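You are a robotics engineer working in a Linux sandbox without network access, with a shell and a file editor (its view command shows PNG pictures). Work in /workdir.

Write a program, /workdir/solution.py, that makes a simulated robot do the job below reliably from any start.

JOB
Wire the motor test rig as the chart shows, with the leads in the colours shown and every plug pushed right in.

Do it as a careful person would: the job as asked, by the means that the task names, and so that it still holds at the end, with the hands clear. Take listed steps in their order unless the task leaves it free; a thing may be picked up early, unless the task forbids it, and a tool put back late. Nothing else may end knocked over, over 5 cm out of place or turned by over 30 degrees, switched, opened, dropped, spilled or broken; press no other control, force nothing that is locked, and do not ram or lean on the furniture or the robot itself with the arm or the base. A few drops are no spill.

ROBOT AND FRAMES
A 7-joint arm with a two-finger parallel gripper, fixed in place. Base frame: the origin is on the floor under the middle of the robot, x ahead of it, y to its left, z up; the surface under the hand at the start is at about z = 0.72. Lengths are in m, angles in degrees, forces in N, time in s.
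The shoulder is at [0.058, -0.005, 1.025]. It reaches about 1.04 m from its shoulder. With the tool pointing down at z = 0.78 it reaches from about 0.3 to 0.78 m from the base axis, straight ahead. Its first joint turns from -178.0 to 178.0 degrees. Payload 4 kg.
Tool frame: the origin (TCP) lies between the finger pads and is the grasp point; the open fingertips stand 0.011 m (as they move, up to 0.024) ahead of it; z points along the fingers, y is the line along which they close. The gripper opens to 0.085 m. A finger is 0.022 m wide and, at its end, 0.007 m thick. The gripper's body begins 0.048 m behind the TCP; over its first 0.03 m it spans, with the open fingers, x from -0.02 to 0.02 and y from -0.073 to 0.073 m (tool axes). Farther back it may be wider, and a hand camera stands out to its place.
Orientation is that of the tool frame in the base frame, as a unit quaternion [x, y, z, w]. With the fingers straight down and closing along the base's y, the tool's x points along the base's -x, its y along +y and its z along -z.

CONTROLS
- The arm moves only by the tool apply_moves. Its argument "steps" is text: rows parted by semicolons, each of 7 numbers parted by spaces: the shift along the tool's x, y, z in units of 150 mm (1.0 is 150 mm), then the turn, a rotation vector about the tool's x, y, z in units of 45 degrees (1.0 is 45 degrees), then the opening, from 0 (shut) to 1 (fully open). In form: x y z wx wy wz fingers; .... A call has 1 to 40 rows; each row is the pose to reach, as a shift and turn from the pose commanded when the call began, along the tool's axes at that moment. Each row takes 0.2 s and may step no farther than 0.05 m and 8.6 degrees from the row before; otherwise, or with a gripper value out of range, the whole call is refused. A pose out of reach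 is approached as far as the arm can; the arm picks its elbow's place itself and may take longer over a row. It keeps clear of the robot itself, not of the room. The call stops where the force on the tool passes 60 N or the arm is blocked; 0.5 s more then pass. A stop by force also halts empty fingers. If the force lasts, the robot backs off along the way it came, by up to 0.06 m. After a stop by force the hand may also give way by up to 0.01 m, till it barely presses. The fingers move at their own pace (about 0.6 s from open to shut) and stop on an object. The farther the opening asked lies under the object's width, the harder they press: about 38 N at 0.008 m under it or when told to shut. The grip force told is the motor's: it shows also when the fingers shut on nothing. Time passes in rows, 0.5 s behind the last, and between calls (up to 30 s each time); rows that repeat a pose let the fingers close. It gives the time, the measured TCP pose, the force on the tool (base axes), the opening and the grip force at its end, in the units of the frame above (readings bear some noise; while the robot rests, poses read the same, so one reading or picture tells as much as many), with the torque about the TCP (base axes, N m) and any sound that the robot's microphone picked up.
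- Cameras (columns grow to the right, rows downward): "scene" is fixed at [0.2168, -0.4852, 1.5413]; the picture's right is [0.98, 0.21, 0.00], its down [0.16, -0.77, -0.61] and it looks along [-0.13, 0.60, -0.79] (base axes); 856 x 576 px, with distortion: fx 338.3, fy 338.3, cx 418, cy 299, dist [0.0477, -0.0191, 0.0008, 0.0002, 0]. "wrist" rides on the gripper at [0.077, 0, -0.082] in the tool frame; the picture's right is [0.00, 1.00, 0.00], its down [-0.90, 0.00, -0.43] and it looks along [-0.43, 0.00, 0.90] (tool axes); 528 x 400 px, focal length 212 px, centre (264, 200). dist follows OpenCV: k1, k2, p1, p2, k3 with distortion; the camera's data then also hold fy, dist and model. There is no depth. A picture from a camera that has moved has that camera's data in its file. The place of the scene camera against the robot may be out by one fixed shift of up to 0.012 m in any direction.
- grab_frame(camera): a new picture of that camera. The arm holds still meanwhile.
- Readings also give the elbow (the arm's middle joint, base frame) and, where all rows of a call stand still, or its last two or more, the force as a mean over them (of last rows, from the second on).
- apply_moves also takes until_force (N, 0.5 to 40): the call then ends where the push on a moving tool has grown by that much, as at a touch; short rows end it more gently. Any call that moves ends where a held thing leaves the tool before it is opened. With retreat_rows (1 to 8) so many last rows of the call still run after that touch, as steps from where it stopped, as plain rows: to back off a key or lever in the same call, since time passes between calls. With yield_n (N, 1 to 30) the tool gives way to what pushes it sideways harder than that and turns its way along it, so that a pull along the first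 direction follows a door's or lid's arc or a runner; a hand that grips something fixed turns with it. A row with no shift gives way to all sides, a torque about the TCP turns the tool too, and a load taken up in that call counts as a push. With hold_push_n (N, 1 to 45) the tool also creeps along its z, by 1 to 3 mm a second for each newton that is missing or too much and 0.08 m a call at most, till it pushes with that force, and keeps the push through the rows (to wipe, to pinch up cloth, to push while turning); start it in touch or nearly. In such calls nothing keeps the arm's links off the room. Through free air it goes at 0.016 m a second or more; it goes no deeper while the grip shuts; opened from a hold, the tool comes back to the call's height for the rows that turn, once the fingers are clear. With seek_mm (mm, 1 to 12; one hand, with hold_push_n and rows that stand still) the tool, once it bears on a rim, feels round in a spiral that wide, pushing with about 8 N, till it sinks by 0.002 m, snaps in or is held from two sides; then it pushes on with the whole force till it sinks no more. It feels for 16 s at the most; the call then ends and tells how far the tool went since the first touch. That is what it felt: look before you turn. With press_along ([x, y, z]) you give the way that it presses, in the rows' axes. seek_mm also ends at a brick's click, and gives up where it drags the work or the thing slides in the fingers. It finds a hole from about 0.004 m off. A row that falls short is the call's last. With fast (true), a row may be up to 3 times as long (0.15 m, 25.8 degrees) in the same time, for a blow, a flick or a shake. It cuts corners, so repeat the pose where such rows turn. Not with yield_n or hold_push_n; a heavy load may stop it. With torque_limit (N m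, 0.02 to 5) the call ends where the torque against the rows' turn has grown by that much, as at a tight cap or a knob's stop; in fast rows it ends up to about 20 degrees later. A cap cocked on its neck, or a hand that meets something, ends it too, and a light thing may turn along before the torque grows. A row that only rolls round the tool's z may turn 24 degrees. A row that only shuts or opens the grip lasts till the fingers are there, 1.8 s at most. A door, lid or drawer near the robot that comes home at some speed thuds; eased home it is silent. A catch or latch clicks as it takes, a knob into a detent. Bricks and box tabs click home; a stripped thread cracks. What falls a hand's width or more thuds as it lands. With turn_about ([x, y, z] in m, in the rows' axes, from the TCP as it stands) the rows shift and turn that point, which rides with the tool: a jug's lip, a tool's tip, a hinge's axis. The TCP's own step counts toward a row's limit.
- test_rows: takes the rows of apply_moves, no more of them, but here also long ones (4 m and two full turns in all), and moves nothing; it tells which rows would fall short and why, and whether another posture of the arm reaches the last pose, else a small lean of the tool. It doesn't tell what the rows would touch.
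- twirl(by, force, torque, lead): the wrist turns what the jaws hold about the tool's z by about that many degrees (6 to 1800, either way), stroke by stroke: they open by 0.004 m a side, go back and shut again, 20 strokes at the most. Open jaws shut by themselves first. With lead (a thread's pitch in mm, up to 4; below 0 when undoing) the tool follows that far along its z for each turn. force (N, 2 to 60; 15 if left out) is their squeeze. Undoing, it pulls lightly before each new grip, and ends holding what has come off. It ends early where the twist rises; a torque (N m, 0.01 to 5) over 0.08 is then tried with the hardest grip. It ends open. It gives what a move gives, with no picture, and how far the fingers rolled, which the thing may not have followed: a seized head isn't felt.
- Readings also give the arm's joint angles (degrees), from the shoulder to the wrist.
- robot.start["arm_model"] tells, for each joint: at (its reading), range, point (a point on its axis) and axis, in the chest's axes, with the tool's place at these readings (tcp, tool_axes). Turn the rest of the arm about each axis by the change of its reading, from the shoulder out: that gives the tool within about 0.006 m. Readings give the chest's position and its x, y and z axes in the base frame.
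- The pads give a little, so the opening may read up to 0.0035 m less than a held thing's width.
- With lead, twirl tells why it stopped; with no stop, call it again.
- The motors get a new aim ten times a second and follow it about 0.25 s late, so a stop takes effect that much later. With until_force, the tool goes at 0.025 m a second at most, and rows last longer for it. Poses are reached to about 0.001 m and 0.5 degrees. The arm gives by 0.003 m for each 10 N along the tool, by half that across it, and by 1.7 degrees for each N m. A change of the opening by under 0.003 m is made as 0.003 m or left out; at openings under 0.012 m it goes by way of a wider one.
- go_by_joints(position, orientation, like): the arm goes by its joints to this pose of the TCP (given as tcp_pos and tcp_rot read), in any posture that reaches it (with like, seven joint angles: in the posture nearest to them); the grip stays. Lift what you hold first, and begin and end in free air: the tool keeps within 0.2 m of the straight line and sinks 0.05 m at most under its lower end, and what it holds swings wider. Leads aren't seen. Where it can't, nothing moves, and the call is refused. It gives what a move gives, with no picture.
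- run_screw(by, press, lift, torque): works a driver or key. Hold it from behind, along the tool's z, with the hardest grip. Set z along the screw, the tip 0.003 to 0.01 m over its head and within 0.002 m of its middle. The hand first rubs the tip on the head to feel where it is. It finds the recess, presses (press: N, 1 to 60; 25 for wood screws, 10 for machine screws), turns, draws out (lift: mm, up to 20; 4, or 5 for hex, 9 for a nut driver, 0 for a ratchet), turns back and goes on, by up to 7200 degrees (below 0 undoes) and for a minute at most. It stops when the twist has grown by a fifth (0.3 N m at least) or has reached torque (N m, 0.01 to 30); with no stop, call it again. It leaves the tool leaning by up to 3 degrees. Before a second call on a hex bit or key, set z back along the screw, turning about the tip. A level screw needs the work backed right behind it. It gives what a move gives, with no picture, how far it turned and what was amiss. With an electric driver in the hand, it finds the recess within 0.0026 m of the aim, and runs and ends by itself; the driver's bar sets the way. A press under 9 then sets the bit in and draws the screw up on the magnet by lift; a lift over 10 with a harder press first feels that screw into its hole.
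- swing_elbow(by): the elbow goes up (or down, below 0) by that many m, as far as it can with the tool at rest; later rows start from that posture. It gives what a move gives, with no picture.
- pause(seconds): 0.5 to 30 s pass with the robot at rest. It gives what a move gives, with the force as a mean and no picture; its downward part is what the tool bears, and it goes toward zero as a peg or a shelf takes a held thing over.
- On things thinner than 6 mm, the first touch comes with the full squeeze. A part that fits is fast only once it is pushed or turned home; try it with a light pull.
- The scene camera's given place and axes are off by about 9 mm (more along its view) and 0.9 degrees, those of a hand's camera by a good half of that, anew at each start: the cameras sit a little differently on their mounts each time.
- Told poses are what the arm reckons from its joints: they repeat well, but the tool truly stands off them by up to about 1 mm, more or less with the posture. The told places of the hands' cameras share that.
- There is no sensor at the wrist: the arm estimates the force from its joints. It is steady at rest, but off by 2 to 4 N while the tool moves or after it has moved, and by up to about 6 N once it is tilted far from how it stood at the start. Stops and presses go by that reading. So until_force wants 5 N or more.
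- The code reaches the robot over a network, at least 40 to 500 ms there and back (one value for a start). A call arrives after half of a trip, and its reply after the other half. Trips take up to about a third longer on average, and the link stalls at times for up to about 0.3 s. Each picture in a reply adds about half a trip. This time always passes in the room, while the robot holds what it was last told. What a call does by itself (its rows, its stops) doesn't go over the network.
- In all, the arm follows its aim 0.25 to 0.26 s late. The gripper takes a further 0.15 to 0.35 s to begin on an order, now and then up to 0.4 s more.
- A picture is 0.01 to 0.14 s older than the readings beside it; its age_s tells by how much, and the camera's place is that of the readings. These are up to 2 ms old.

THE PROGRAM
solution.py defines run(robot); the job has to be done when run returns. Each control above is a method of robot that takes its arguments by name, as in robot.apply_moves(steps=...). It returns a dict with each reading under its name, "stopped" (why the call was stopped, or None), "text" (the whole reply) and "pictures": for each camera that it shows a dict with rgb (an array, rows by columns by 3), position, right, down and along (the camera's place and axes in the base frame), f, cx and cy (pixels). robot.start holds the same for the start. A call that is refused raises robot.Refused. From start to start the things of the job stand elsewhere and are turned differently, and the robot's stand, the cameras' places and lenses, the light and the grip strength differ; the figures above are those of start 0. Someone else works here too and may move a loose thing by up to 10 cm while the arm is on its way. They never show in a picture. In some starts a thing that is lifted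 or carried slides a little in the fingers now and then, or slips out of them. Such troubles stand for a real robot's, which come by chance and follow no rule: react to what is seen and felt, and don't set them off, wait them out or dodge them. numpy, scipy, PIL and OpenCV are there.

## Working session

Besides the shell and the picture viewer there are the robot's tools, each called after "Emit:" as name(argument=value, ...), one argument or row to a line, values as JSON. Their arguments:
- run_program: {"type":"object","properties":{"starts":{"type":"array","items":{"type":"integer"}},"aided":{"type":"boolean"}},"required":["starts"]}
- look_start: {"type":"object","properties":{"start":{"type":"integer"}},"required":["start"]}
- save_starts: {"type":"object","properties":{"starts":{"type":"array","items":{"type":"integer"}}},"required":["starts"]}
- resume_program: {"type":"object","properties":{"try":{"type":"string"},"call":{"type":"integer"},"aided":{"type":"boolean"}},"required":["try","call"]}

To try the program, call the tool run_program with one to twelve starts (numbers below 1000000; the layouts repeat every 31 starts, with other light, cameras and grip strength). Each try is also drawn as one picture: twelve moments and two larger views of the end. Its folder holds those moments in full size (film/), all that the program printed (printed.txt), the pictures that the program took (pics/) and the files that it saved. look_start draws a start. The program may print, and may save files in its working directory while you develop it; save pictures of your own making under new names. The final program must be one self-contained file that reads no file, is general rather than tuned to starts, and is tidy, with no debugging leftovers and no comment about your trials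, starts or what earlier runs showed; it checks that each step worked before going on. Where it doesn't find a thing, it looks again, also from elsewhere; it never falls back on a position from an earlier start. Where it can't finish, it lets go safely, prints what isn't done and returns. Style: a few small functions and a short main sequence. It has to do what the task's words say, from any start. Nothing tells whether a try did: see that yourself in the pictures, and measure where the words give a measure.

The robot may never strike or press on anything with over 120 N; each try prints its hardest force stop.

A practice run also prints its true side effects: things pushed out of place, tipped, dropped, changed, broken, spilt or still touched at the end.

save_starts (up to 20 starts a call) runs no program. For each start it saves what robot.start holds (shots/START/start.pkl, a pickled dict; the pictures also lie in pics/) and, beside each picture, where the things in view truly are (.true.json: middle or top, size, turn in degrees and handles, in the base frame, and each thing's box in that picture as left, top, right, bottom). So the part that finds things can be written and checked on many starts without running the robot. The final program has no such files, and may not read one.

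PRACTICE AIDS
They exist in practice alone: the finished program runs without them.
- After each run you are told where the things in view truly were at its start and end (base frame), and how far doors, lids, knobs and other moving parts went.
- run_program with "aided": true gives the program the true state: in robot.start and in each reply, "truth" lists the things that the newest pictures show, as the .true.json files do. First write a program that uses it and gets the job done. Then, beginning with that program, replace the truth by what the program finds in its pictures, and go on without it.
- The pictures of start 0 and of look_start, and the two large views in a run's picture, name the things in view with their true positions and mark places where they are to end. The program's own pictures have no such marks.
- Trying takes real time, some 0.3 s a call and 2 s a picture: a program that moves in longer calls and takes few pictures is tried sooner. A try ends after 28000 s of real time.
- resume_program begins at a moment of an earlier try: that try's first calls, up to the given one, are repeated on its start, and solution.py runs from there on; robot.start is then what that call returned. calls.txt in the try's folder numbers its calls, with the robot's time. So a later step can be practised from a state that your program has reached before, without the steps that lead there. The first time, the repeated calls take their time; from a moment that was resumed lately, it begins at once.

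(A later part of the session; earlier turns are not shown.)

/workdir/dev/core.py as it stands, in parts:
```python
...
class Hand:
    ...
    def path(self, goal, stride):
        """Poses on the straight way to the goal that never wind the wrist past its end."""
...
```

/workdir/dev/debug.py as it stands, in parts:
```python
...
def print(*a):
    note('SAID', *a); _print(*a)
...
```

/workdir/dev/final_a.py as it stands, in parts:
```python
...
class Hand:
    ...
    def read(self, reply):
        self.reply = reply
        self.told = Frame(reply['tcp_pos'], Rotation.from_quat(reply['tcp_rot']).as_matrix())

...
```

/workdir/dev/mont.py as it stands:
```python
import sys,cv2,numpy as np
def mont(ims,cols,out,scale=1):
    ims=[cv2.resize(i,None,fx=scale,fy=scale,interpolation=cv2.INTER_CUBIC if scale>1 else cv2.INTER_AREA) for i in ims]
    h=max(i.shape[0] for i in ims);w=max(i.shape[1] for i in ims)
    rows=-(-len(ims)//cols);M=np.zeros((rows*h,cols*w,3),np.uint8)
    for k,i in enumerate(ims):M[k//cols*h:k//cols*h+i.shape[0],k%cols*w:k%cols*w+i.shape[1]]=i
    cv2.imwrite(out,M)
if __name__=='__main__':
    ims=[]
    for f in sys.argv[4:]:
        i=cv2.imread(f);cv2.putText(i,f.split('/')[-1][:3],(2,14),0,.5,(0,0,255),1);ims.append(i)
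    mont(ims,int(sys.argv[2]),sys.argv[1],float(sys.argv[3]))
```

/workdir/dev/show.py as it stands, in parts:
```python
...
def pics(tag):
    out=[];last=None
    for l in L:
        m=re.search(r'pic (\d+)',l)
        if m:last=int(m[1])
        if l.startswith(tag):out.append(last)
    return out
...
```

Emit:
run_program(
  starts=[1011,2036,3091,4115,5015,6039],
)

```text
start 1011: the program ran to its end; ended at 602 s after 296 calls; force stops 0; side effects: none; picture: runs/027_start1011/film.png
truly, at the start (base frame, m): red test lead middle [0.381, 0.334, 0.742]; red plug middle [0.445, 0.236, 0.746], turned 44.0 degrees; red plug middle [0.475, 0.265, 0.746], turned 43.0 degrees; black test lead middle [0.595, 0.001, 0.742]; black plug middle [0.5, 0.07, 0.746], turned 43.0 degrees; black plug middle [0.531, 0.099, 0.746], turned 44.0 degrees; yellow test lead middle [0.327, 0.283, 0.742]; yellow plug middle [0.391, 0.185, 0.746], turned 44.0 degrees; yellow plug middle [0.421, 0.214, 0.746], turned 43.0 degrees; green test lead middle [0.435, 0.385, 0.742]; green plug middle [0.498, 0.287, 0.746], turned 44.0 degrees; green plug middle [0.529, 0.316, 0.746], turned 43.0 degrees; blue test lead middle [0.648, 0.052, 0.742]; blue plug middle [0.554, 0.121, 0.746], turned 43.0 degrees; blue plug middle [0.585, 0.15, 0.746], turned 44.0 degrees
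truly, at the end (base frame, m): red test lead middle [0.424, 0.326, 0.757]; red plug middle [0.526, 0.363, 0.776], turned 134.0 degrees; red plug middle [0.478, 0.413, 0.776], turned 134.0 degrees; black test lead middle [0.418, 0.324, 0.759]; black plug middle [0.451, 0.442, 0.776], turned -46.0 degrees; black plug middle [0.554, 0.334, 0.776], turned -46.0 degrees; yellow test lead middle [0.542, 0.186, 0.759]; yellow plug middle [0.659, 0.222, 0.776], turned 134.0 degrees; yellow plug middle [0.582, 0.304, 0.776], turned 133.0 degrees; green test lead middle [0.661, 0.065, 0.757]; green plug middle [0.792, 0.082, 0.776], turned 134.0 degrees; green plug middle [0.69, 0.19, 0.776], turned 135.0 degrees; blue test lead middle [0.599, 0.136, 0.759]; blue plug middle [0.609, 0.275, 0.776], turned -45.0 degrees; blue plug middle [0.737, 0.14, 0.776], turned -46.0 degrees; test rig board middle [0.553, 0.229, 0.787], turned -47.0 degrees

start 2036: the program ran to its end; ended at 544 s after 292 calls; force stops 0; side effects: none; picture: runs/027_start2036/film.png
truly, at the start (base frame, m): red test lead middle [0.329, 0.368, 0.742]; red plug middle [0.403, 0.277, 0.746], turned 49.0 degrees; red plug middle [0.43, 0.309, 0.746], turned 49.0 degrees; black test lead middle [0.576, 0.058, 0.742]; black plug middle [0.475, 0.117, 0.746], turned 49.0 degrees; black plug middle [0.502, 0.149, 0.746], turned 49.0 degrees; yellow test lead middle [0.281, 0.312, 0.742]; yellow plug middle [0.354, 0.221, 0.746], turned 49.0 degrees; yellow plug middle [0.382, 0.253, 0.746], turned 49.0 degrees; green test lead middle [0.378, 0.424, 0.742]; green plug middle [0.451, 0.333, 0.746], turned 49.0 degrees; green plug middle [0.478, 0.365, 0.746], turned 49.0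 degrees; blue test lead middle [0.624, 0.115, 0.742]; blue plug middle [0.523, 0.173, 0.746], turned 49.0 degrees; blue plug middle [0.551, 0.205, 0.746], turned 49.0 degrees
truly, at the end (base frame, m): red test lead middle [0.373, 0.364, 0.757]; red plug middle [0.471, 0.411, 0.776], turned 140.0 degrees; red plug middle [0.418, 0.456, 0.776], turned 139.0 degrees; black test lead middle [0.367, 0.358, 0.761]; black plug middle [0.388, 0.483, 0.776], turned -40.0 degrees; black plug middle [0.501, 0.385, 0.776], turned -40.0 degrees; yellow test lead middle [0.504, 0.237, 0.759]; yellow plug middle [0.617, 0.285, 0.776], turned 140.0 degrees; yellow plug middle [0.532, 0.359, 0.776], turned 140.0 degrees; green test lead middle [0.634, 0.129, 0.757]; green plug middle [0.764, 0.159, 0.776], turned 140.0 degrees; green plug middle [0.651, 0.256, 0.776], turned 140.0 degrees; blue test lead middle [0.566, 0.194, 0.759]; blue plug middle [0.562, 0.333, 0.776], turned -39.0 degrees; blue plug middle [0.703, 0.212, 0.776], turned -40.0 degrees; test rig board middle [0.511, 0.281, 0.787], turned -41.0 degrees

start 3091: the program ran to its end; ended at 535 s after 294 calls; force stops 0; side effects: none; picture: runs/027_start3091/film.png
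truly, at the start (base frame, m): red test lead middle [0.325, 0.31, 0.742]; red plug middle [0.393, 0.215, 0.746], turned 46.0 degrees; red plug middle [0.422, 0.245, 0.746], turned 46.0 degrees; black test lead middle [0.551, -0.015, 0.742]; black plug middle [0.455, 0.051, 0.746], turned 46.0 degrees; black plug middle [0.484, 0.081, 0.746], turned 46.0 degrees; yellow test lead middle [0.274, 0.257, 0.742]; yellow plug middle [0.341, 0.162, 0.746], turned 46.0 degrees; yellow plug middle [0.37, 0.192, 0.746], turned 46.0 degrees; green test lead middle [0.377, 0.363, 0.742]; green plug middle [0.444, 0.268, 0.746], turned 46.0 degrees; green plug middle [0.474, 0.298, 0.746], turned 46.0 degrees; blue test lead middle [0.603, 0.039, 0.742]; blue plug middle [0.506, 0.104, 0.746], turned 46.0 degrees; blue plug middle [0.536, 0.134, 0.746], turned 46.0 degrees
truly, at the end (base frame, m): red test lead middle [0.395, 0.324, 0.763]; red plug middle [0.47, 0.344, 0.776], turned 136.0 degrees; red plug middle [0.42, 0.393, 0.776], turned 135.0 degrees; black test lead middle [0.369, 0.292, 0.758]; black plug middle [0.391, 0.421, 0.776], turned -43.0 degrees; black plug middle [0.498, 0.316, 0.776], turned -44.0 degrees; yellow test lead middle [0.491, 0.169, 0.759]; yellow plug middle [0.608, 0.209, 0.776], turned 136.0 degrees; yellow plug middle [0.527, 0.288, 0.776], turned 137.0 degrees; green test lead middle [0.615, 0.053, 0.757]; green plug middle [0.746, 0.074, 0.776], turned 136.0 degrees; green plug middle [0.639, 0.178, 0.776], turned 137.0 degrees; blue test lead middle [0.549, 0.123, 0.759]; blue plug middle [0.556, 0.26, 0.776], turned -43.0 degrees; blue plug middle [0.688, 0.13, 0.776], turned 135.0 degrees; test rig board middle [0.501, 0.212,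 0.787], turned -44.0 degrees

start 4115: the program ran to its end; ended at 604 s after 302 calls; force stops 0; side effects: none; picture: runs/027_start4115/film.png
truly, at the start (base frame, m): red test lead middle [0.395, 0.45, 0.742]; red plug middle [0.463, 0.356, 0.746], turned 46.0 degrees; red plug middle [0.492, 0.386, 0.746], turned 46.0 degrees; black test lead middle [0.625, 0.128, 0.742]; black plug middle [0.527, 0.193, 0.746], turned 46.0 degrees; black plug middle [0.556, 0.223, 0.746], turned 46.0 degrees; yellow test lead middle [0.344, 0.397, 0.742]; yellow plug middle [0.412, 0.303, 0.746], turned 46.0 degrees; yellow plug middle [0.441, 0.333, 0.746], turned 46.0 degrees; green test lead middle [0.446, 0.504, 0.742]; green plug middle [0.514, 0.41, 0.746], turned 46.0 degrees; green plug middle [0.543, 0.44, 0.746], turned 46.0 degrees; blue test lead middle [0.676, 0.182, 0.742]; blue plug middle [0.578, 0.246, 0.746], turned 46.0 degrees; blue plug middle [0.607, 0.277, 0.746], turned 46.0 degrees
truly, at the end (base frame, m): red test lead middle [0.462, 0.466, 0.763]; red plug middle [0.539, 0.487, 0.776], turned 136.0 degrees; red plug middle [0.488, 0.535, 0.776], turned 136.0 degrees; black test lead middle [0.438, 0.433, 0.758]; black plug middle [0.459, 0.562, 0.776], turned -43.0 degrees; black plug middle [0.568, 0.459, 0.776], turned -43.0 degrees; yellow test lead middle [0.562, 0.311, 0.759]; yellow plug middle [0.678, 0.353, 0.776], turned 137.0 degrees; yellow plug middle [0.597, 0.431, 0.776], turned 135.0 degrees; green test lead middle [0.687, 0.197, 0.757]; green plug middle [0.818, 0.22, 0.776], turned 137.0 degrees; green plug middle [0.71, 0.323, 0.776], turned 137.0 degrees; blue test lead middle [0.621, 0.266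, 0.76]; blue plug middle [0.626, 0.404, 0.776], turned -42.0 degrees; blue plug middle [0.76, 0.275, 0.776], turned 135.0 degrees; test rig board middle [0.572, 0.355, 0.787], turned -44.0 degrees

start 5015: the program ran to its end; ended at 703 s after 311 calls; force stops 0; side effects: none; picture: runs/027_start5015/film.png
truly, at the start (base frame, m): red test lead middle [0.365, 0.481, 0.742]; red plug middle [0.433, 0.386, 0.746], turned 46.0 degrees; red plug middle [0.462, 0.416, 0.746], turned 46.0 degrees; black test lead middle [0.592, 0.156, 0.742]; black plug middle [0.495, 0.222, 0.746], turned 46.0 degrees; black plug middle [0.524, 0.252, 0.746], turned 46.0 degrees; yellow test lead middle [0.314, 0.428, 0.742]; yellow plug middle [0.381, 0.333, 0.746], turned 46.0 degrees; yellow plug middle [0.411, 0.363, 0.746], turned 46.0 degrees; green test lead middle [0.417, 0.534, 0.742]; green plug middle [0.485, 0.439, 0.746], turned 46.0 degrees; green plug middle [0.514, 0.469, 0.746], turned 46.0 degrees; blue test lead middle [0.643, 0.21, 0.742]; blue plug middle [0.547, 0.275, 0.746], turned 46.0 degrees; blue plug middle [0.576, 0.305, 0.746], turned 46.0 degrees
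truly, at the end (base frame, m): red test lead middle [0.437, 0.492, 0.763]; red plug middle [0.51, 0.515, 0.776], turned 136.0 degrees; red plug middle [0.46, 0.564, 0.776], turned 135.0 degrees; black test lead middle [0.409, 0.463, 0.758]; black plug middle [0.431, 0.592, 0.776], turned -43.0 degrees; black plug middle [0.539, 0.487, 0.776], turned -44.0 degrees; yellow test lead middle [0.532, 0.339, 0.759]; yellow plug middle [0.648, 0.38, 0.776], turned 136.0 degrees; yellow plug middle [0.567, 0.459, 0.776], turned 139.0 degrees; green test lead middle [0.655, 0.224, 0.757]; green plug middle [0.786, 0.246, 0.776], turned 136.0 degrees; green plug middle [0.68, 0.35, 0.776], turned 137.0 degrees; blue test lead middle [0.589, 0.294, 0.759]; blue plug middle [0.596, 0.431, 0.776], turned -43.0 degrees; blue plug middle [0.729, 0.301, 0.776], turned 135.0 degrees; test rig board middle [0.542, 0.383, 0.787], turned -44.0 degrees

start 6039: the program ran to its end; ended at 592 s after 305 calls; force stops 0; side effects: none; picture: runs/027_start6039/film.png
truly, at the start (base frame, m): red test lead middle [0.42, 0.36, 0.742]; red plug middle [0.485, 0.264, 0.746], turned 45.0 degrees; red plug middle [0.515, 0.293, 0.746], turned 44.0 degrees; black test lead middle [0.639, 0.031, 0.742]; black plug middle [0.544, 0.099, 0.746], turned 44.0 degrees; black plug middle [0.574, 0.128, 0.746], turned 45.0 degrees; yellow test lead middle [0.367, 0.309, 0.742]; yellow plug middle [0.433, 0.212, 0.746], turned 45.0 degrees; yellow plug middle [0.462, 0.242, 0.746], turned 44.0 degrees; green test lead middle [0.473, 0.412, 0.742]; green plug middle [0.538, 0.316, 0.746], turned 45.0 degrees; green plug middle [0.568, 0.345, 0.746], turned 44.0 degrees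; blue test lead middle [0.692, 0.084, 0.742]; blue plug middle [0.597, 0.151, 0.746], turned 44.0 degrees; blue plug middle [0.627, 0.18, 0.746], turned 45.0 degrees; test rig board middle [0.593, 0.258, 0.787], turned -46.0 degrees
truly, at the end (base frame, m): red test lead middle [0.488, 0.375, 0.763]; red plug middle [0.565, 0.392, 0.776], turned 134.0 degrees; red plug middle [0.516, 0.442, 0.776], turned 134.0 degrees; black test lead middle [0.464, 0.341, 0.758]; black plug middle [0.488, 0.47, 0.776], turned -45.0 degrees; black plug middle [0.593, 0.364, 0.776], turned -45.0 degrees; yellow test lead middle [0.583, 0.216, 0.759]; yellow plug middle [0.7, 0.254, 0.776], turned 135.0 degrees; yellow plug middle [0.621, 0.335, 0.776], turned 134.0 degrees; green test lead middle [0.704, 0.098, 0.757]; green plug middle [0.836, 0.117, 0.776], turned 135.0 degrees; green plug middle [0.731, 0.223, 0.776], turned 136.0 degrees; blue test lead middle [0.641, 0.169, 0.76]; blue plug middle [0.649, 0.306, 0.776], turned -44.0 degrees; blue plug middle [0.78, 0.174, 0.776], turned 133.0 degrees; test rig board middle [0.594, 0.259, 0.787], turned -46.0 degrees
```

Emit:
run_program(
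  starts=[7001,8025,9018,10011,11035,12028],
)

```text
start 7001: the program ran to its end; ended at 561 s after 299 calls; force stops 0; side effects: none; picture: runs/028_start7001/film.png
truly, at the start (base frame, m): red test lead middle [0.267, 0.373, 0.742]; red plug middle [0.332, 0.276, 0.746], turned 44.0 degrees; red plug middle [0.362, 0.306, 0.746], turned 44.0 degrees; black test lead middle [0.485, 0.043, 0.742]; black plug middle [0.39, 0.111, 0.746], turned 44.0 degrees; black plug middle [0.42, 0.14, 0.746], turned 44.0 degrees; yellow test lead middle [0.214, 0.322, 0.742]; yellow plug middle [0.279, 0.225, 0.746], turned 44.0 degrees; yellow plug middle [0.309, 0.254, 0.746], turned 44.0 degrees; green test lead middle [0.32, 0.425, 0.742]; green plug middle [0.385, 0.328, 0.746], turned 44.0 degrees; green plug middle [0.415, 0.357, 0.746], turned 44.0 degrees; blue test lead middle [0.538, 0.095, 0.742]; blue plug middle [0.443, 0.163, 0.746], turned 44.0 degrees; blue plug middle [0.473, 0.192, 0.746], turned 44.0 degrees; test rig board middle [0.44, 0.27, 0.787], turned -46.0 degrees
truly, at the end (base frame, m): red test lead middle [0.31, 0.367, 0.757]; red plug middle [0.412, 0.404, 0.776], turned 135.0 degrees; red plug middle [0.363, 0.454, 0.776], turned 134.0 degrees; black test lead middle [0.304, 0.361, 0.76]; black plug middle [0.335, 0.483, 0.776], turned -45.0 degrees; black plug middle [0.44, 0.376, 0.776], turned -45.0 degrees; yellow test lead middle [0.429, 0.229, 0.759]; yellow plug middle [0.547, 0.266, 0.776], turned 135.0 degrees; yellow plug middle [0.468, 0.347, 0.776], turned 134.0 degrees; green test lead middle [0.551, 0.108, 0.757]; green plug middle [0.682, 0.128, 0.776], turned 135.0 degrees; green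 plug middle [0.578, 0.234, 0.776], turned 135.0 degrees; blue test lead middle [0.488, 0.179, 0.759]; blue plug middle [0.496, 0.318, 0.776], turned -45.0 degrees; blue plug middle [0.626, 0.185, 0.776], turned -45.0 degrees; test rig board middle [0.441, 0.271, 0.787], turned -46.0 degrees

start 8025: the program ran to its end; ended at 625 s after 302 calls; force stops 0; side effects: none; picture: runs/028_start8025/film.png
truly, at the start (base frame, m): red test lead middle [0.318, 0.38, 0.742]; red plug middle [0.39, 0.288, 0.746], turned 49.0 degrees; red plug middle [0.417, 0.32, 0.746], turned 48.0 degrees; black test lead middle [0.56, 0.067, 0.742]; black plug middle [0.46, 0.127, 0.746], turned 48.0 degrees; black plug middle [0.488, 0.159, 0.746], turned 49.0 degrees; yellow test lead middle [0.269, 0.325, 0.742]; yellow plug middle [0.341, 0.233, 0.746], turned 49.0 degrees; yellow plug middle [0.368, 0.264, 0.746], turned 48.0 degrees; green test lead middle [0.367, 0.436, 0.742]; green plug middle [0.439, 0.344, 0.746], turned 49.0 degrees; green plug middle [0.466, 0.375, 0.746], turned 48.0 degrees; blue test lead middle [0.608, 0.123, 0.742]; blue plug middle [0.509, 0.183, 0.746], turned 48.0 degrees; blue plug middle [0.537, 0.214, 0.746], turned 49.0 degrees
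truly, at the end (base frame, m): red test lead middle [0.361, 0.377, 0.757]; red plug middle [0.46, 0.422, 0.776], turned 139.0 degrees; red plug middle [0.408, 0.468, 0.776], turned 138.0 degrees; black test lead middle [0.355, 0.371, 0.761]; black plug middle [0.378, 0.495, 0.776], turned -41.0 degrees; black plug middle [0.49, 0.395, 0.776], turned -41.0 degrees; yellow test lead middle [0.491, 0.247, 0.758]; yellow plug middle [0.605, 0.294, 0.776], turned 139.0 degrees; yellow plug middle [0.52, 0.369, 0.776], turned 143.0 degrees; green test lead middle [0.621, 0.137, 0.757]; green plug middle [0.749, 0.166, 0.776], turned 139.0 degrees; green plug middle [0.638, 0.265, 0.776], turned 140.0 degrees; blue test lead middle [0.552, 0.204, 0.759]; blue plug middle [0.55, 0.342, 0.776], turned -40.0 degrees; blue plug middle [0.689, 0.219, 0.776], turned -41.0 degrees; test rig board middle [0.499, 0.291, 0.787], turned -42.0 degrees

start 9018: the program ran to its end; ended at 597 s after 296 calls; force stops 0; side effects: none; picture: runs/028_start9018/film.png
truly, at the start (base frame, m): red test lead middle [0.317, 0.399, 0.742]; red plug middle [0.381, 0.301, 0.746], turned 43.0 degrees; red plug middle [0.411, 0.329, 0.746], turned 43.0 degrees; black test lead middle [0.53, 0.065, 0.742]; black plug middle [0.436, 0.134, 0.746], turned 43.0 degrees; black plug middle [0.466, 0.163, 0.746], turned 43.0 degrees; yellow test lead middle [0.263, 0.348, 0.742]; yellow plug middle [0.327, 0.25, 0.746], turned 43.0 degrees; yellow plug middle [0.357, 0.279, 0.746], turned 43.0 degrees; green test lead middle [0.371, 0.449, 0.742]; green plug middle [0.435, 0.351, 0.746], turned 43.0 degrees; green plug middle [0.465, 0.38, 0.746], turned 43.0 degrees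; blue test lead middle [0.583, 0.116, 0.742]; blue plug middle [0.49, 0.185, 0.746], turned 43.0 degrees; blue plug middle [0.52, 0.213, 0.746], turned 43.0 degrees
truly, at the end (base frame, m): red test lead middle [0.385, 0.415, 0.765]; red plug middle [0.463, 0.427, 0.776], turned 133.0 degrees; red plug middle [0.415, 0.478, 0.776], turned 133.0 degrees; black test lead middle [0.36, 0.379, 0.758]; black plug middle [0.388, 0.507, 0.776], turned -46.0 degrees; black plug middle [0.491, 0.398, 0.776], turned -46.0 degrees; yellow test lead middle [0.478, 0.25, 0.759]; yellow plug middle [0.595, 0.286, 0.776], turned 134.0 degrees; yellow plug middle [0.518, 0.368, 0.776], turned 135.0 degrees; green test lead middle [0.596, 0.13, 0.757]; green plug middle [0.728, 0.145, 0.776], turned 134.0 degrees; green plug middle [0.626, 0.254, 0.776], turned 134.0 degrees; blue test lead middle [0.534, 0.202, 0.76]; blue plug middle [0.545, 0.339, 0.776], turned -46.0 degrees; blue plug middle [0.673, 0.204, 0.776], turned 132.0 degrees; test rig board middle [0.489, 0.293, 0.787], turned -47.0 degrees

start 10011: the program ran to its end; ended at 555 s after 299 calls; force stops 0; side effects: none; picture: runs/028_start10011/film.png
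truly, at the start (base frame, m): red test lead middle [0.367, 0.346, 0.742]; red plug middle [0.434, 0.251, 0.746], turned 45.0 degrees; red plug middle [0.463, 0.28, 0.746], turned 45.0 degrees; black test lead middle [0.59, 0.019, 0.742]; black plug middle [0.494, 0.086, 0.746], turned 45.0 degrees; black plug middle [0.523, 0.116, 0.746], turned 45.0 degrees; yellow test lead middle [0.315, 0.294, 0.742]; yellow plug middle [0.381, 0.198, 0.746], turned 45.0 degrees; yellow plug middle [0.411, 0.228, 0.746], turned 45.0 degrees; green test lead middle [0.42, 0.399, 0.742]; green plug middle [0.486, 0.303, 0.746], turned 45.0 degrees; green plug middle [0.516, 0.333, 0.746], turned 45.0 degrees; blue test lead middle [0.642, 0.072, 0.742]; blue plug middle [0.546, 0.138, 0.746], turned 45.0 degrees; blue plug middle [0.576, 0.168, 0.746], turned 45.0 degrees; test rig board middle [0.541, 0.246, 0.787], turned -45.0 degrees
truly, at the end (base frame, m): red test lead middle [0.436, 0.365, 0.764]; red plug middle [0.512, 0.379, 0.776], turned 135.0 degrees; red plug middle [0.462, 0.429, 0.776], turned 135.0 degrees; black test lead middle [0.41, 0.328, 0.758]; black plug middle [0.434, 0.457, 0.776], turned -44.0 degrees; black plug middle [0.54, 0.351, 0.776], turned -44.0 degrees; yellow test lead middle [0.531, 0.204, 0.759]; yellow plug middle [0.648, 0.243, 0.776], turned 136.0 degrees; yellow plug middle [0.568, 0.323, 0.776], turned 131.0 degrees; green test lead middle [0.653, 0.086, 0.757]; green plug middle [0.785, 0.106, 0.776], turned 136.0 degrees; green plug middle [0.68, 0.211, 0.776], turned 136.0 degrees; blue test lead middle [0.591, 0.155, 0.759]; blue plug middle [0.597, 0.294, 0.776], turned -44.0 degrees; blue plug middle [0.728, 0.163, 0.776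], turned -45.0 degrees; test rig board middle [0.542, 0.247, 0.787], turned -45.0 degrees

start 11035: the program ran to its end; ended at 500 s after 294 calls; force stops 0; side effects: none; picture: runs/028_start11035/film.png
truly, at the start (base frame, m): red test lead middle [0.296, 0.355, 0.742]; red plug middle [0.359, 0.257, 0.746], turned 43.0 degrees; red plug middle [0.39, 0.286, 0.746], turned 43.0 degrees; black test lead middle [0.508, 0.021, 0.742]; black plug middle [0.414, 0.09, 0.746], turned 43.0 degrees; black plug middle [0.445, 0.119, 0.746], turned 43.0 degrees; yellow test lead middle [0.242, 0.304, 0.742]; yellow plug middle [0.305, 0.206, 0.746], turned 43.0 degrees; yellow plug middle [0.336, 0.235, 0.746], turned 43.0 degrees; green test lead middle [0.35, 0.405, 0.742]; green plug middle [0.413, 0.308, 0.746], turned 43.0 degrees; green plug middle [0.443, 0.336, 0.746], turned 43.0 degrees; blue test lead middle [0.562, 0.072, 0.742]; blue plug middle [0.468, 0.141, 0.746], turned 43.0 degrees; blue plug middle [0.499, 0.17, 0.746], turned 43.0 degrees; test rig board middle [0.467, 0.249, 0.787], turned -47.0 degrees
truly, at the end (base frame, m): red test lead middle [0.339, 0.347, 0.757]; red plug middle [0.441, 0.383, 0.776], turned 134.0 degrees; red plug middle [0.393, 0.434, 0.776], turned 133.0 degrees; black test lead middle [0.332, 0.342, 0.763]; black plug middle [0.366, 0.463, 0.776], turned -46.0 degrees; black plug middle [0.469, 0.354, 0.776], turned 135.0 degrees; yellow test lead middle [0.455, 0.208, 0.759]; yellow plug middle [0.574, 0.243, 0.776], turned 134.0 degrees; yellow plug middle [0.496, 0.325, 0.776], turned 134.0 degrees; green test lead middle [0.575, 0.085, 0.757]; green plug middle [0.706,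 0.102, 0.776], turned 134.0 degrees; green plug middle [0.604, 0.21, 0.776], turned 134.0 degrees; blue test lead middle [0.512, 0.158, 0.759]; blue plug middle [0.524, 0.296, 0.776], turned -46.0 degrees; blue plug middle [0.651, 0.16, 0.776], turned 132.0 degrees; test rig board middle [0.468, 0.25, 0.787], turned -47.0 degrees

start 12028: the program ran to its end; ended at 584 s after 290 calls; force stops 0; side effects: none; picture: runs/028_start12028/film.png
truly, at the start (base frame, m): red test lead middle [0.407, 0.361, 0.742]; red plug middle [0.479, 0.269, 0.746], turned 48.0 degrees; red plug middle [0.507, 0.3, 0.746], turned 48.0 degrees; black test lead middle [0.648, 0.047, 0.742]; black plug middle [0.549, 0.108, 0.746], turned 48.0 degrees; black plug middle [0.577, 0.139, 0.746], turned 48.0 degrees; yellow test lead middle [0.358, 0.305, 0.742]; yellow plug middle [0.43, 0.213, 0.746], turned 48.0 degrees; yellow plug middle [0.458, 0.245, 0.746], turned 48.0 degrees; green test lead middle [0.457, 0.416, 0.742]; green plug middle [0.528, 0.324, 0.746], turned 48.0 degrees; green plug middle [0.556, 0.355, 0.746], turned 48.0 degrees; blue test lead middle [0.697, 0.102, 0.742]; blue plug middle [0.598, 0.163, 0.746], turned 48.0 degrees; blue plug middle [0.626, 0.194, 0.746], turned 48.0 degrees
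truly, at the end (base frame, m): red test lead middle [0.475, 0.378, 0.763]; red plug middle [0.55, 0.401, 0.776], turned 138.0 degrees; red plug middle [0.498, 0.448, 0.776], turned 138.0 degrees; black test lead middle [0.452, 0.345, 0.758]; black plug middle [0.468, 0.475, 0.776], turned -41.0 degrees; black plug middle [0.58, 0.375, 0.776], turned -41.0 degrees; yellow test lead middle [0.58, 0.227, 0.759]; yellow plug middle [0.694, 0.273, 0.776], turned 139.0 degrees; yellow plug middle [0.61, 0.348, 0.776], turned 136.0 degrees; green test lead middle [0.708, 0.117, 0.757]; green plug middle [0.838, 0.144, 0.776], turned 139.0 degrees; green plug middle [0.727, 0.244, 0.776], turned 140.0 degrees; blue test lead middle [0.642, 0.182, 0.759]; blue plug middle [0.64, 0.321, 0.776], turned -41.0 degrees; blue plug middle [0.778, 0.198, 0.776], turned -41.0 degrees; test rig board middle [0.588, 0.271, 0.787], turned -42.0 degrees
```

```bash
cd /workdir; md5sum solution.py; ls runs/028_start7001; cat runs/02[78]_*/printed.txt | head; tail -3 runs/028_start7001/calls.txt
```

```text
ef951444a7f601179440a999abeb86ad  solution.py
calls.txt
film
film.png
pics
printed.txt
solution.py
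297 559.1 s pause
298 559.1 s grab_frame
299 560.5 s apply_moves
```

```bash
cd /workdir && python - <<'EOF'
import numpy as np,glob,cv2,sys
sys.path.insert(0,'dev')
from mont import mont
# order: red3 red2 black1 black4 yellow7 yellow5 green11 green8 blue6 blue9, then the board
T={1011:"526 363 478 413 451 442 554 334 659 222 582 304 792 82 690 190 609 275 737 140 553 229",
2036:"471 411 418 456 388 483 501 385 617 285 532 359 764 159 651 256 562 333 703 212 511 281",
3091:"470 344 420 393 391 421 498 316 608 209 527 288 746 74 639 178 556 260 688 130 501 212",
4115:"539 487 488 535 459 562 568 459 678 353 597 431 818 220 710 323 626 404 760 275 572 355",
5015:"510 515 460 564 431 592 539 487 648 380 567 459 786 246 680 350 596 431 729 301 542 383",
6039:"565 392 516 442 488 470 593 364 700 254 621 335 836 117 731 223 649 306 780 174 594 259",
7001:"412 404 363 454 335 483 440 376 547 266 468 347 682 128 578 234 496 318 626 185 441 271",
8025:"460 422 408 468 378 495 490 395 605 294 520 369 749 166 638 265 550 342 689 219 499 291",
9018:"463 427 415 478 388 507 491 398 595 286 518 368 728 145 626 254 545 339 673 204 489 293",
10011:"512 379 462 429 434 457 540 351 648 243 568 323 785 106 680 211 597 294 728 163 542 247",
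11035:"441 383 393 434 366 463 469 354 574 243 496 325 706 102 604 210 524 296 651 160 468 250",
12028:"550 401 498 448 468 475 580 375 694 273 610 348 838 144 727 244 640 321 778 198 588 271"}
X=np.array([-266.7,-226.7,-186.7,-116.8,-76.7,-36.7,3.2,76.2,120.2,189.2,229.2,269.2])[[3,2,1,4,7,5,11,8,6,9]]
ims=[]
for k,t in T.items():
    P=np.array(t.split(),float).reshape(-1,2);B=P[-1];P=P[:-1]
    u=np.polyfit(X,P,1)[0];u/=np.hypot(*u);v=np.array([-u[1],u[0]]);x=(P-B)@u-X;y=(P-B)@v
    d=glob.glob(f'runs/02[78]_start{k}')[0];pics=sorted(glob.glob(d+'/pics/*_wrist.png'),key=lambda f:int(f.split('/')[-1].split('_')[0]))
    print(k,'off socket %.1f'%np.abs(x-x.mean()).max(),'depth %.1f..%.1f'%(y.min(),y.max()),'pictures',len(pics)-1)
    i=cv2.imread(pics[-5])[20:230,20:508].copy();cv2.putText(i,str(k),(2,205),0,.6,(0,0,255),2);ims.append(i)
mont(ims,3,'/workdir/v/a.png')
EOF
```

```text
1011 off socket 0.8 depth 72.1..72.9 pictures 53
2036 off socket 0.5 depth 72.0..73.0 pictures 53
3091 off socket 0.4 depth 72.2..72.8 pictures 53
4115 off socket 0.4 depth 71.7..72.7 pictures 53
5015 off socket 0.5 depth 71.9..72.7 pictures 53
6039 off socket 0.5 depth 72.0..73.0 pictures 53
7001 off socket 0.6 depth 72.1..72.7 pictures 53
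8025 off socket 0.3 depth 71.9..72.7 pictures 53
9018 off socket 0.6 depth 72.3..73.4 pictures 53
10011 off socket 0.9 depth 72.1..72.1 pictures 53
11035 off socket 0.5 depth 71.5..72.4 pictures 53
12028 off socket 0.6 depth 71.6..72.5 pictures 53
```

View /workdir/v/a.png

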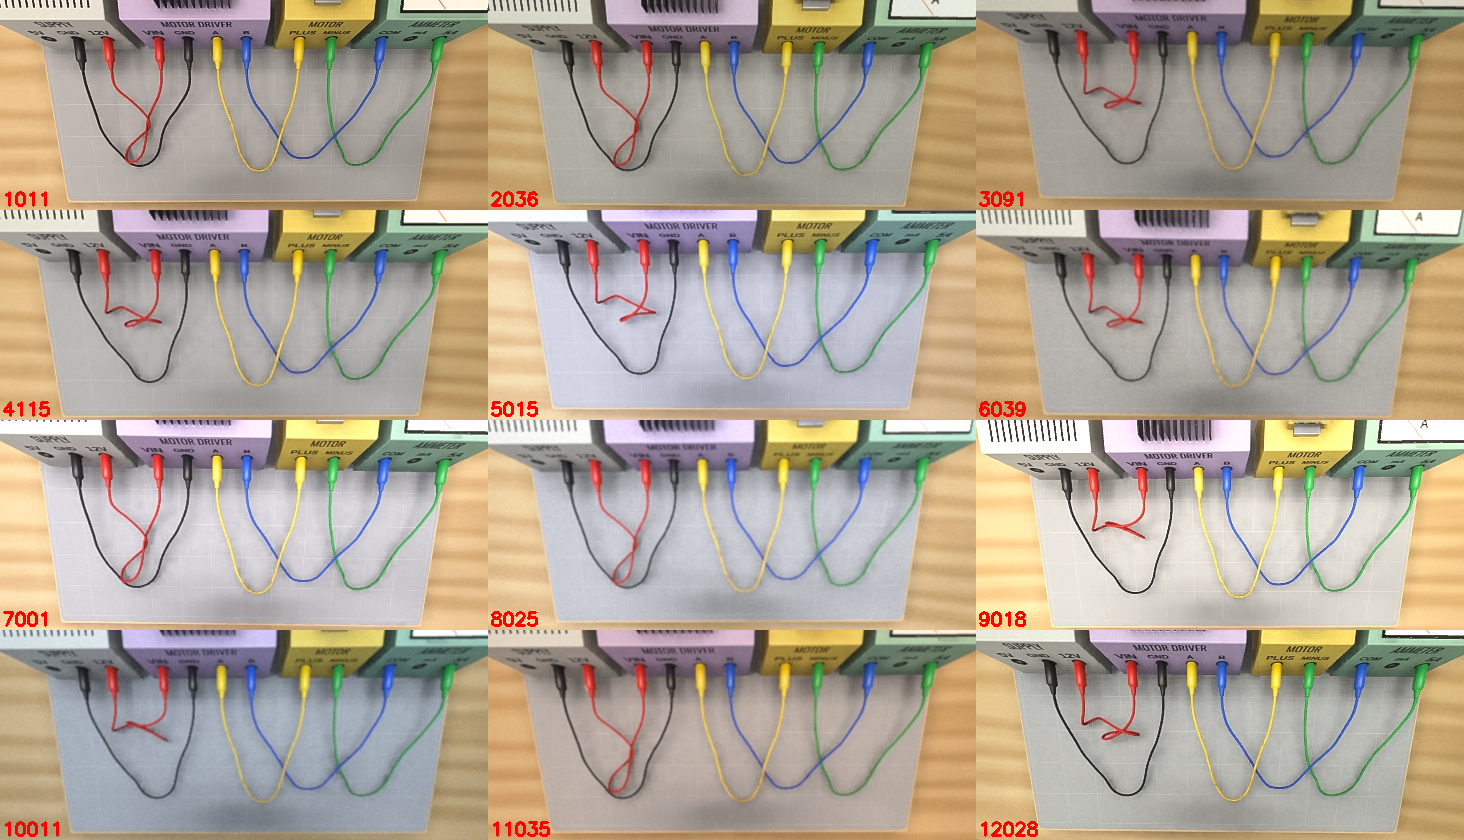

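```bash
cd /workdir && md5sum solution.py dev/final_a.py && python3 -c "import ast;ast.parse(open('solution.py').read());print('parses')" && wc -l solution.py && grep -nE "open\(|truth|imwrite|pickle|np\.load|np\.save" solution.py
```

```text
ef951444a7f601179440a999abeb86ad  solution.py
ef951444a7f601179440a999abeb86ad  dev/final_a.py
parses
938 solution.py
```

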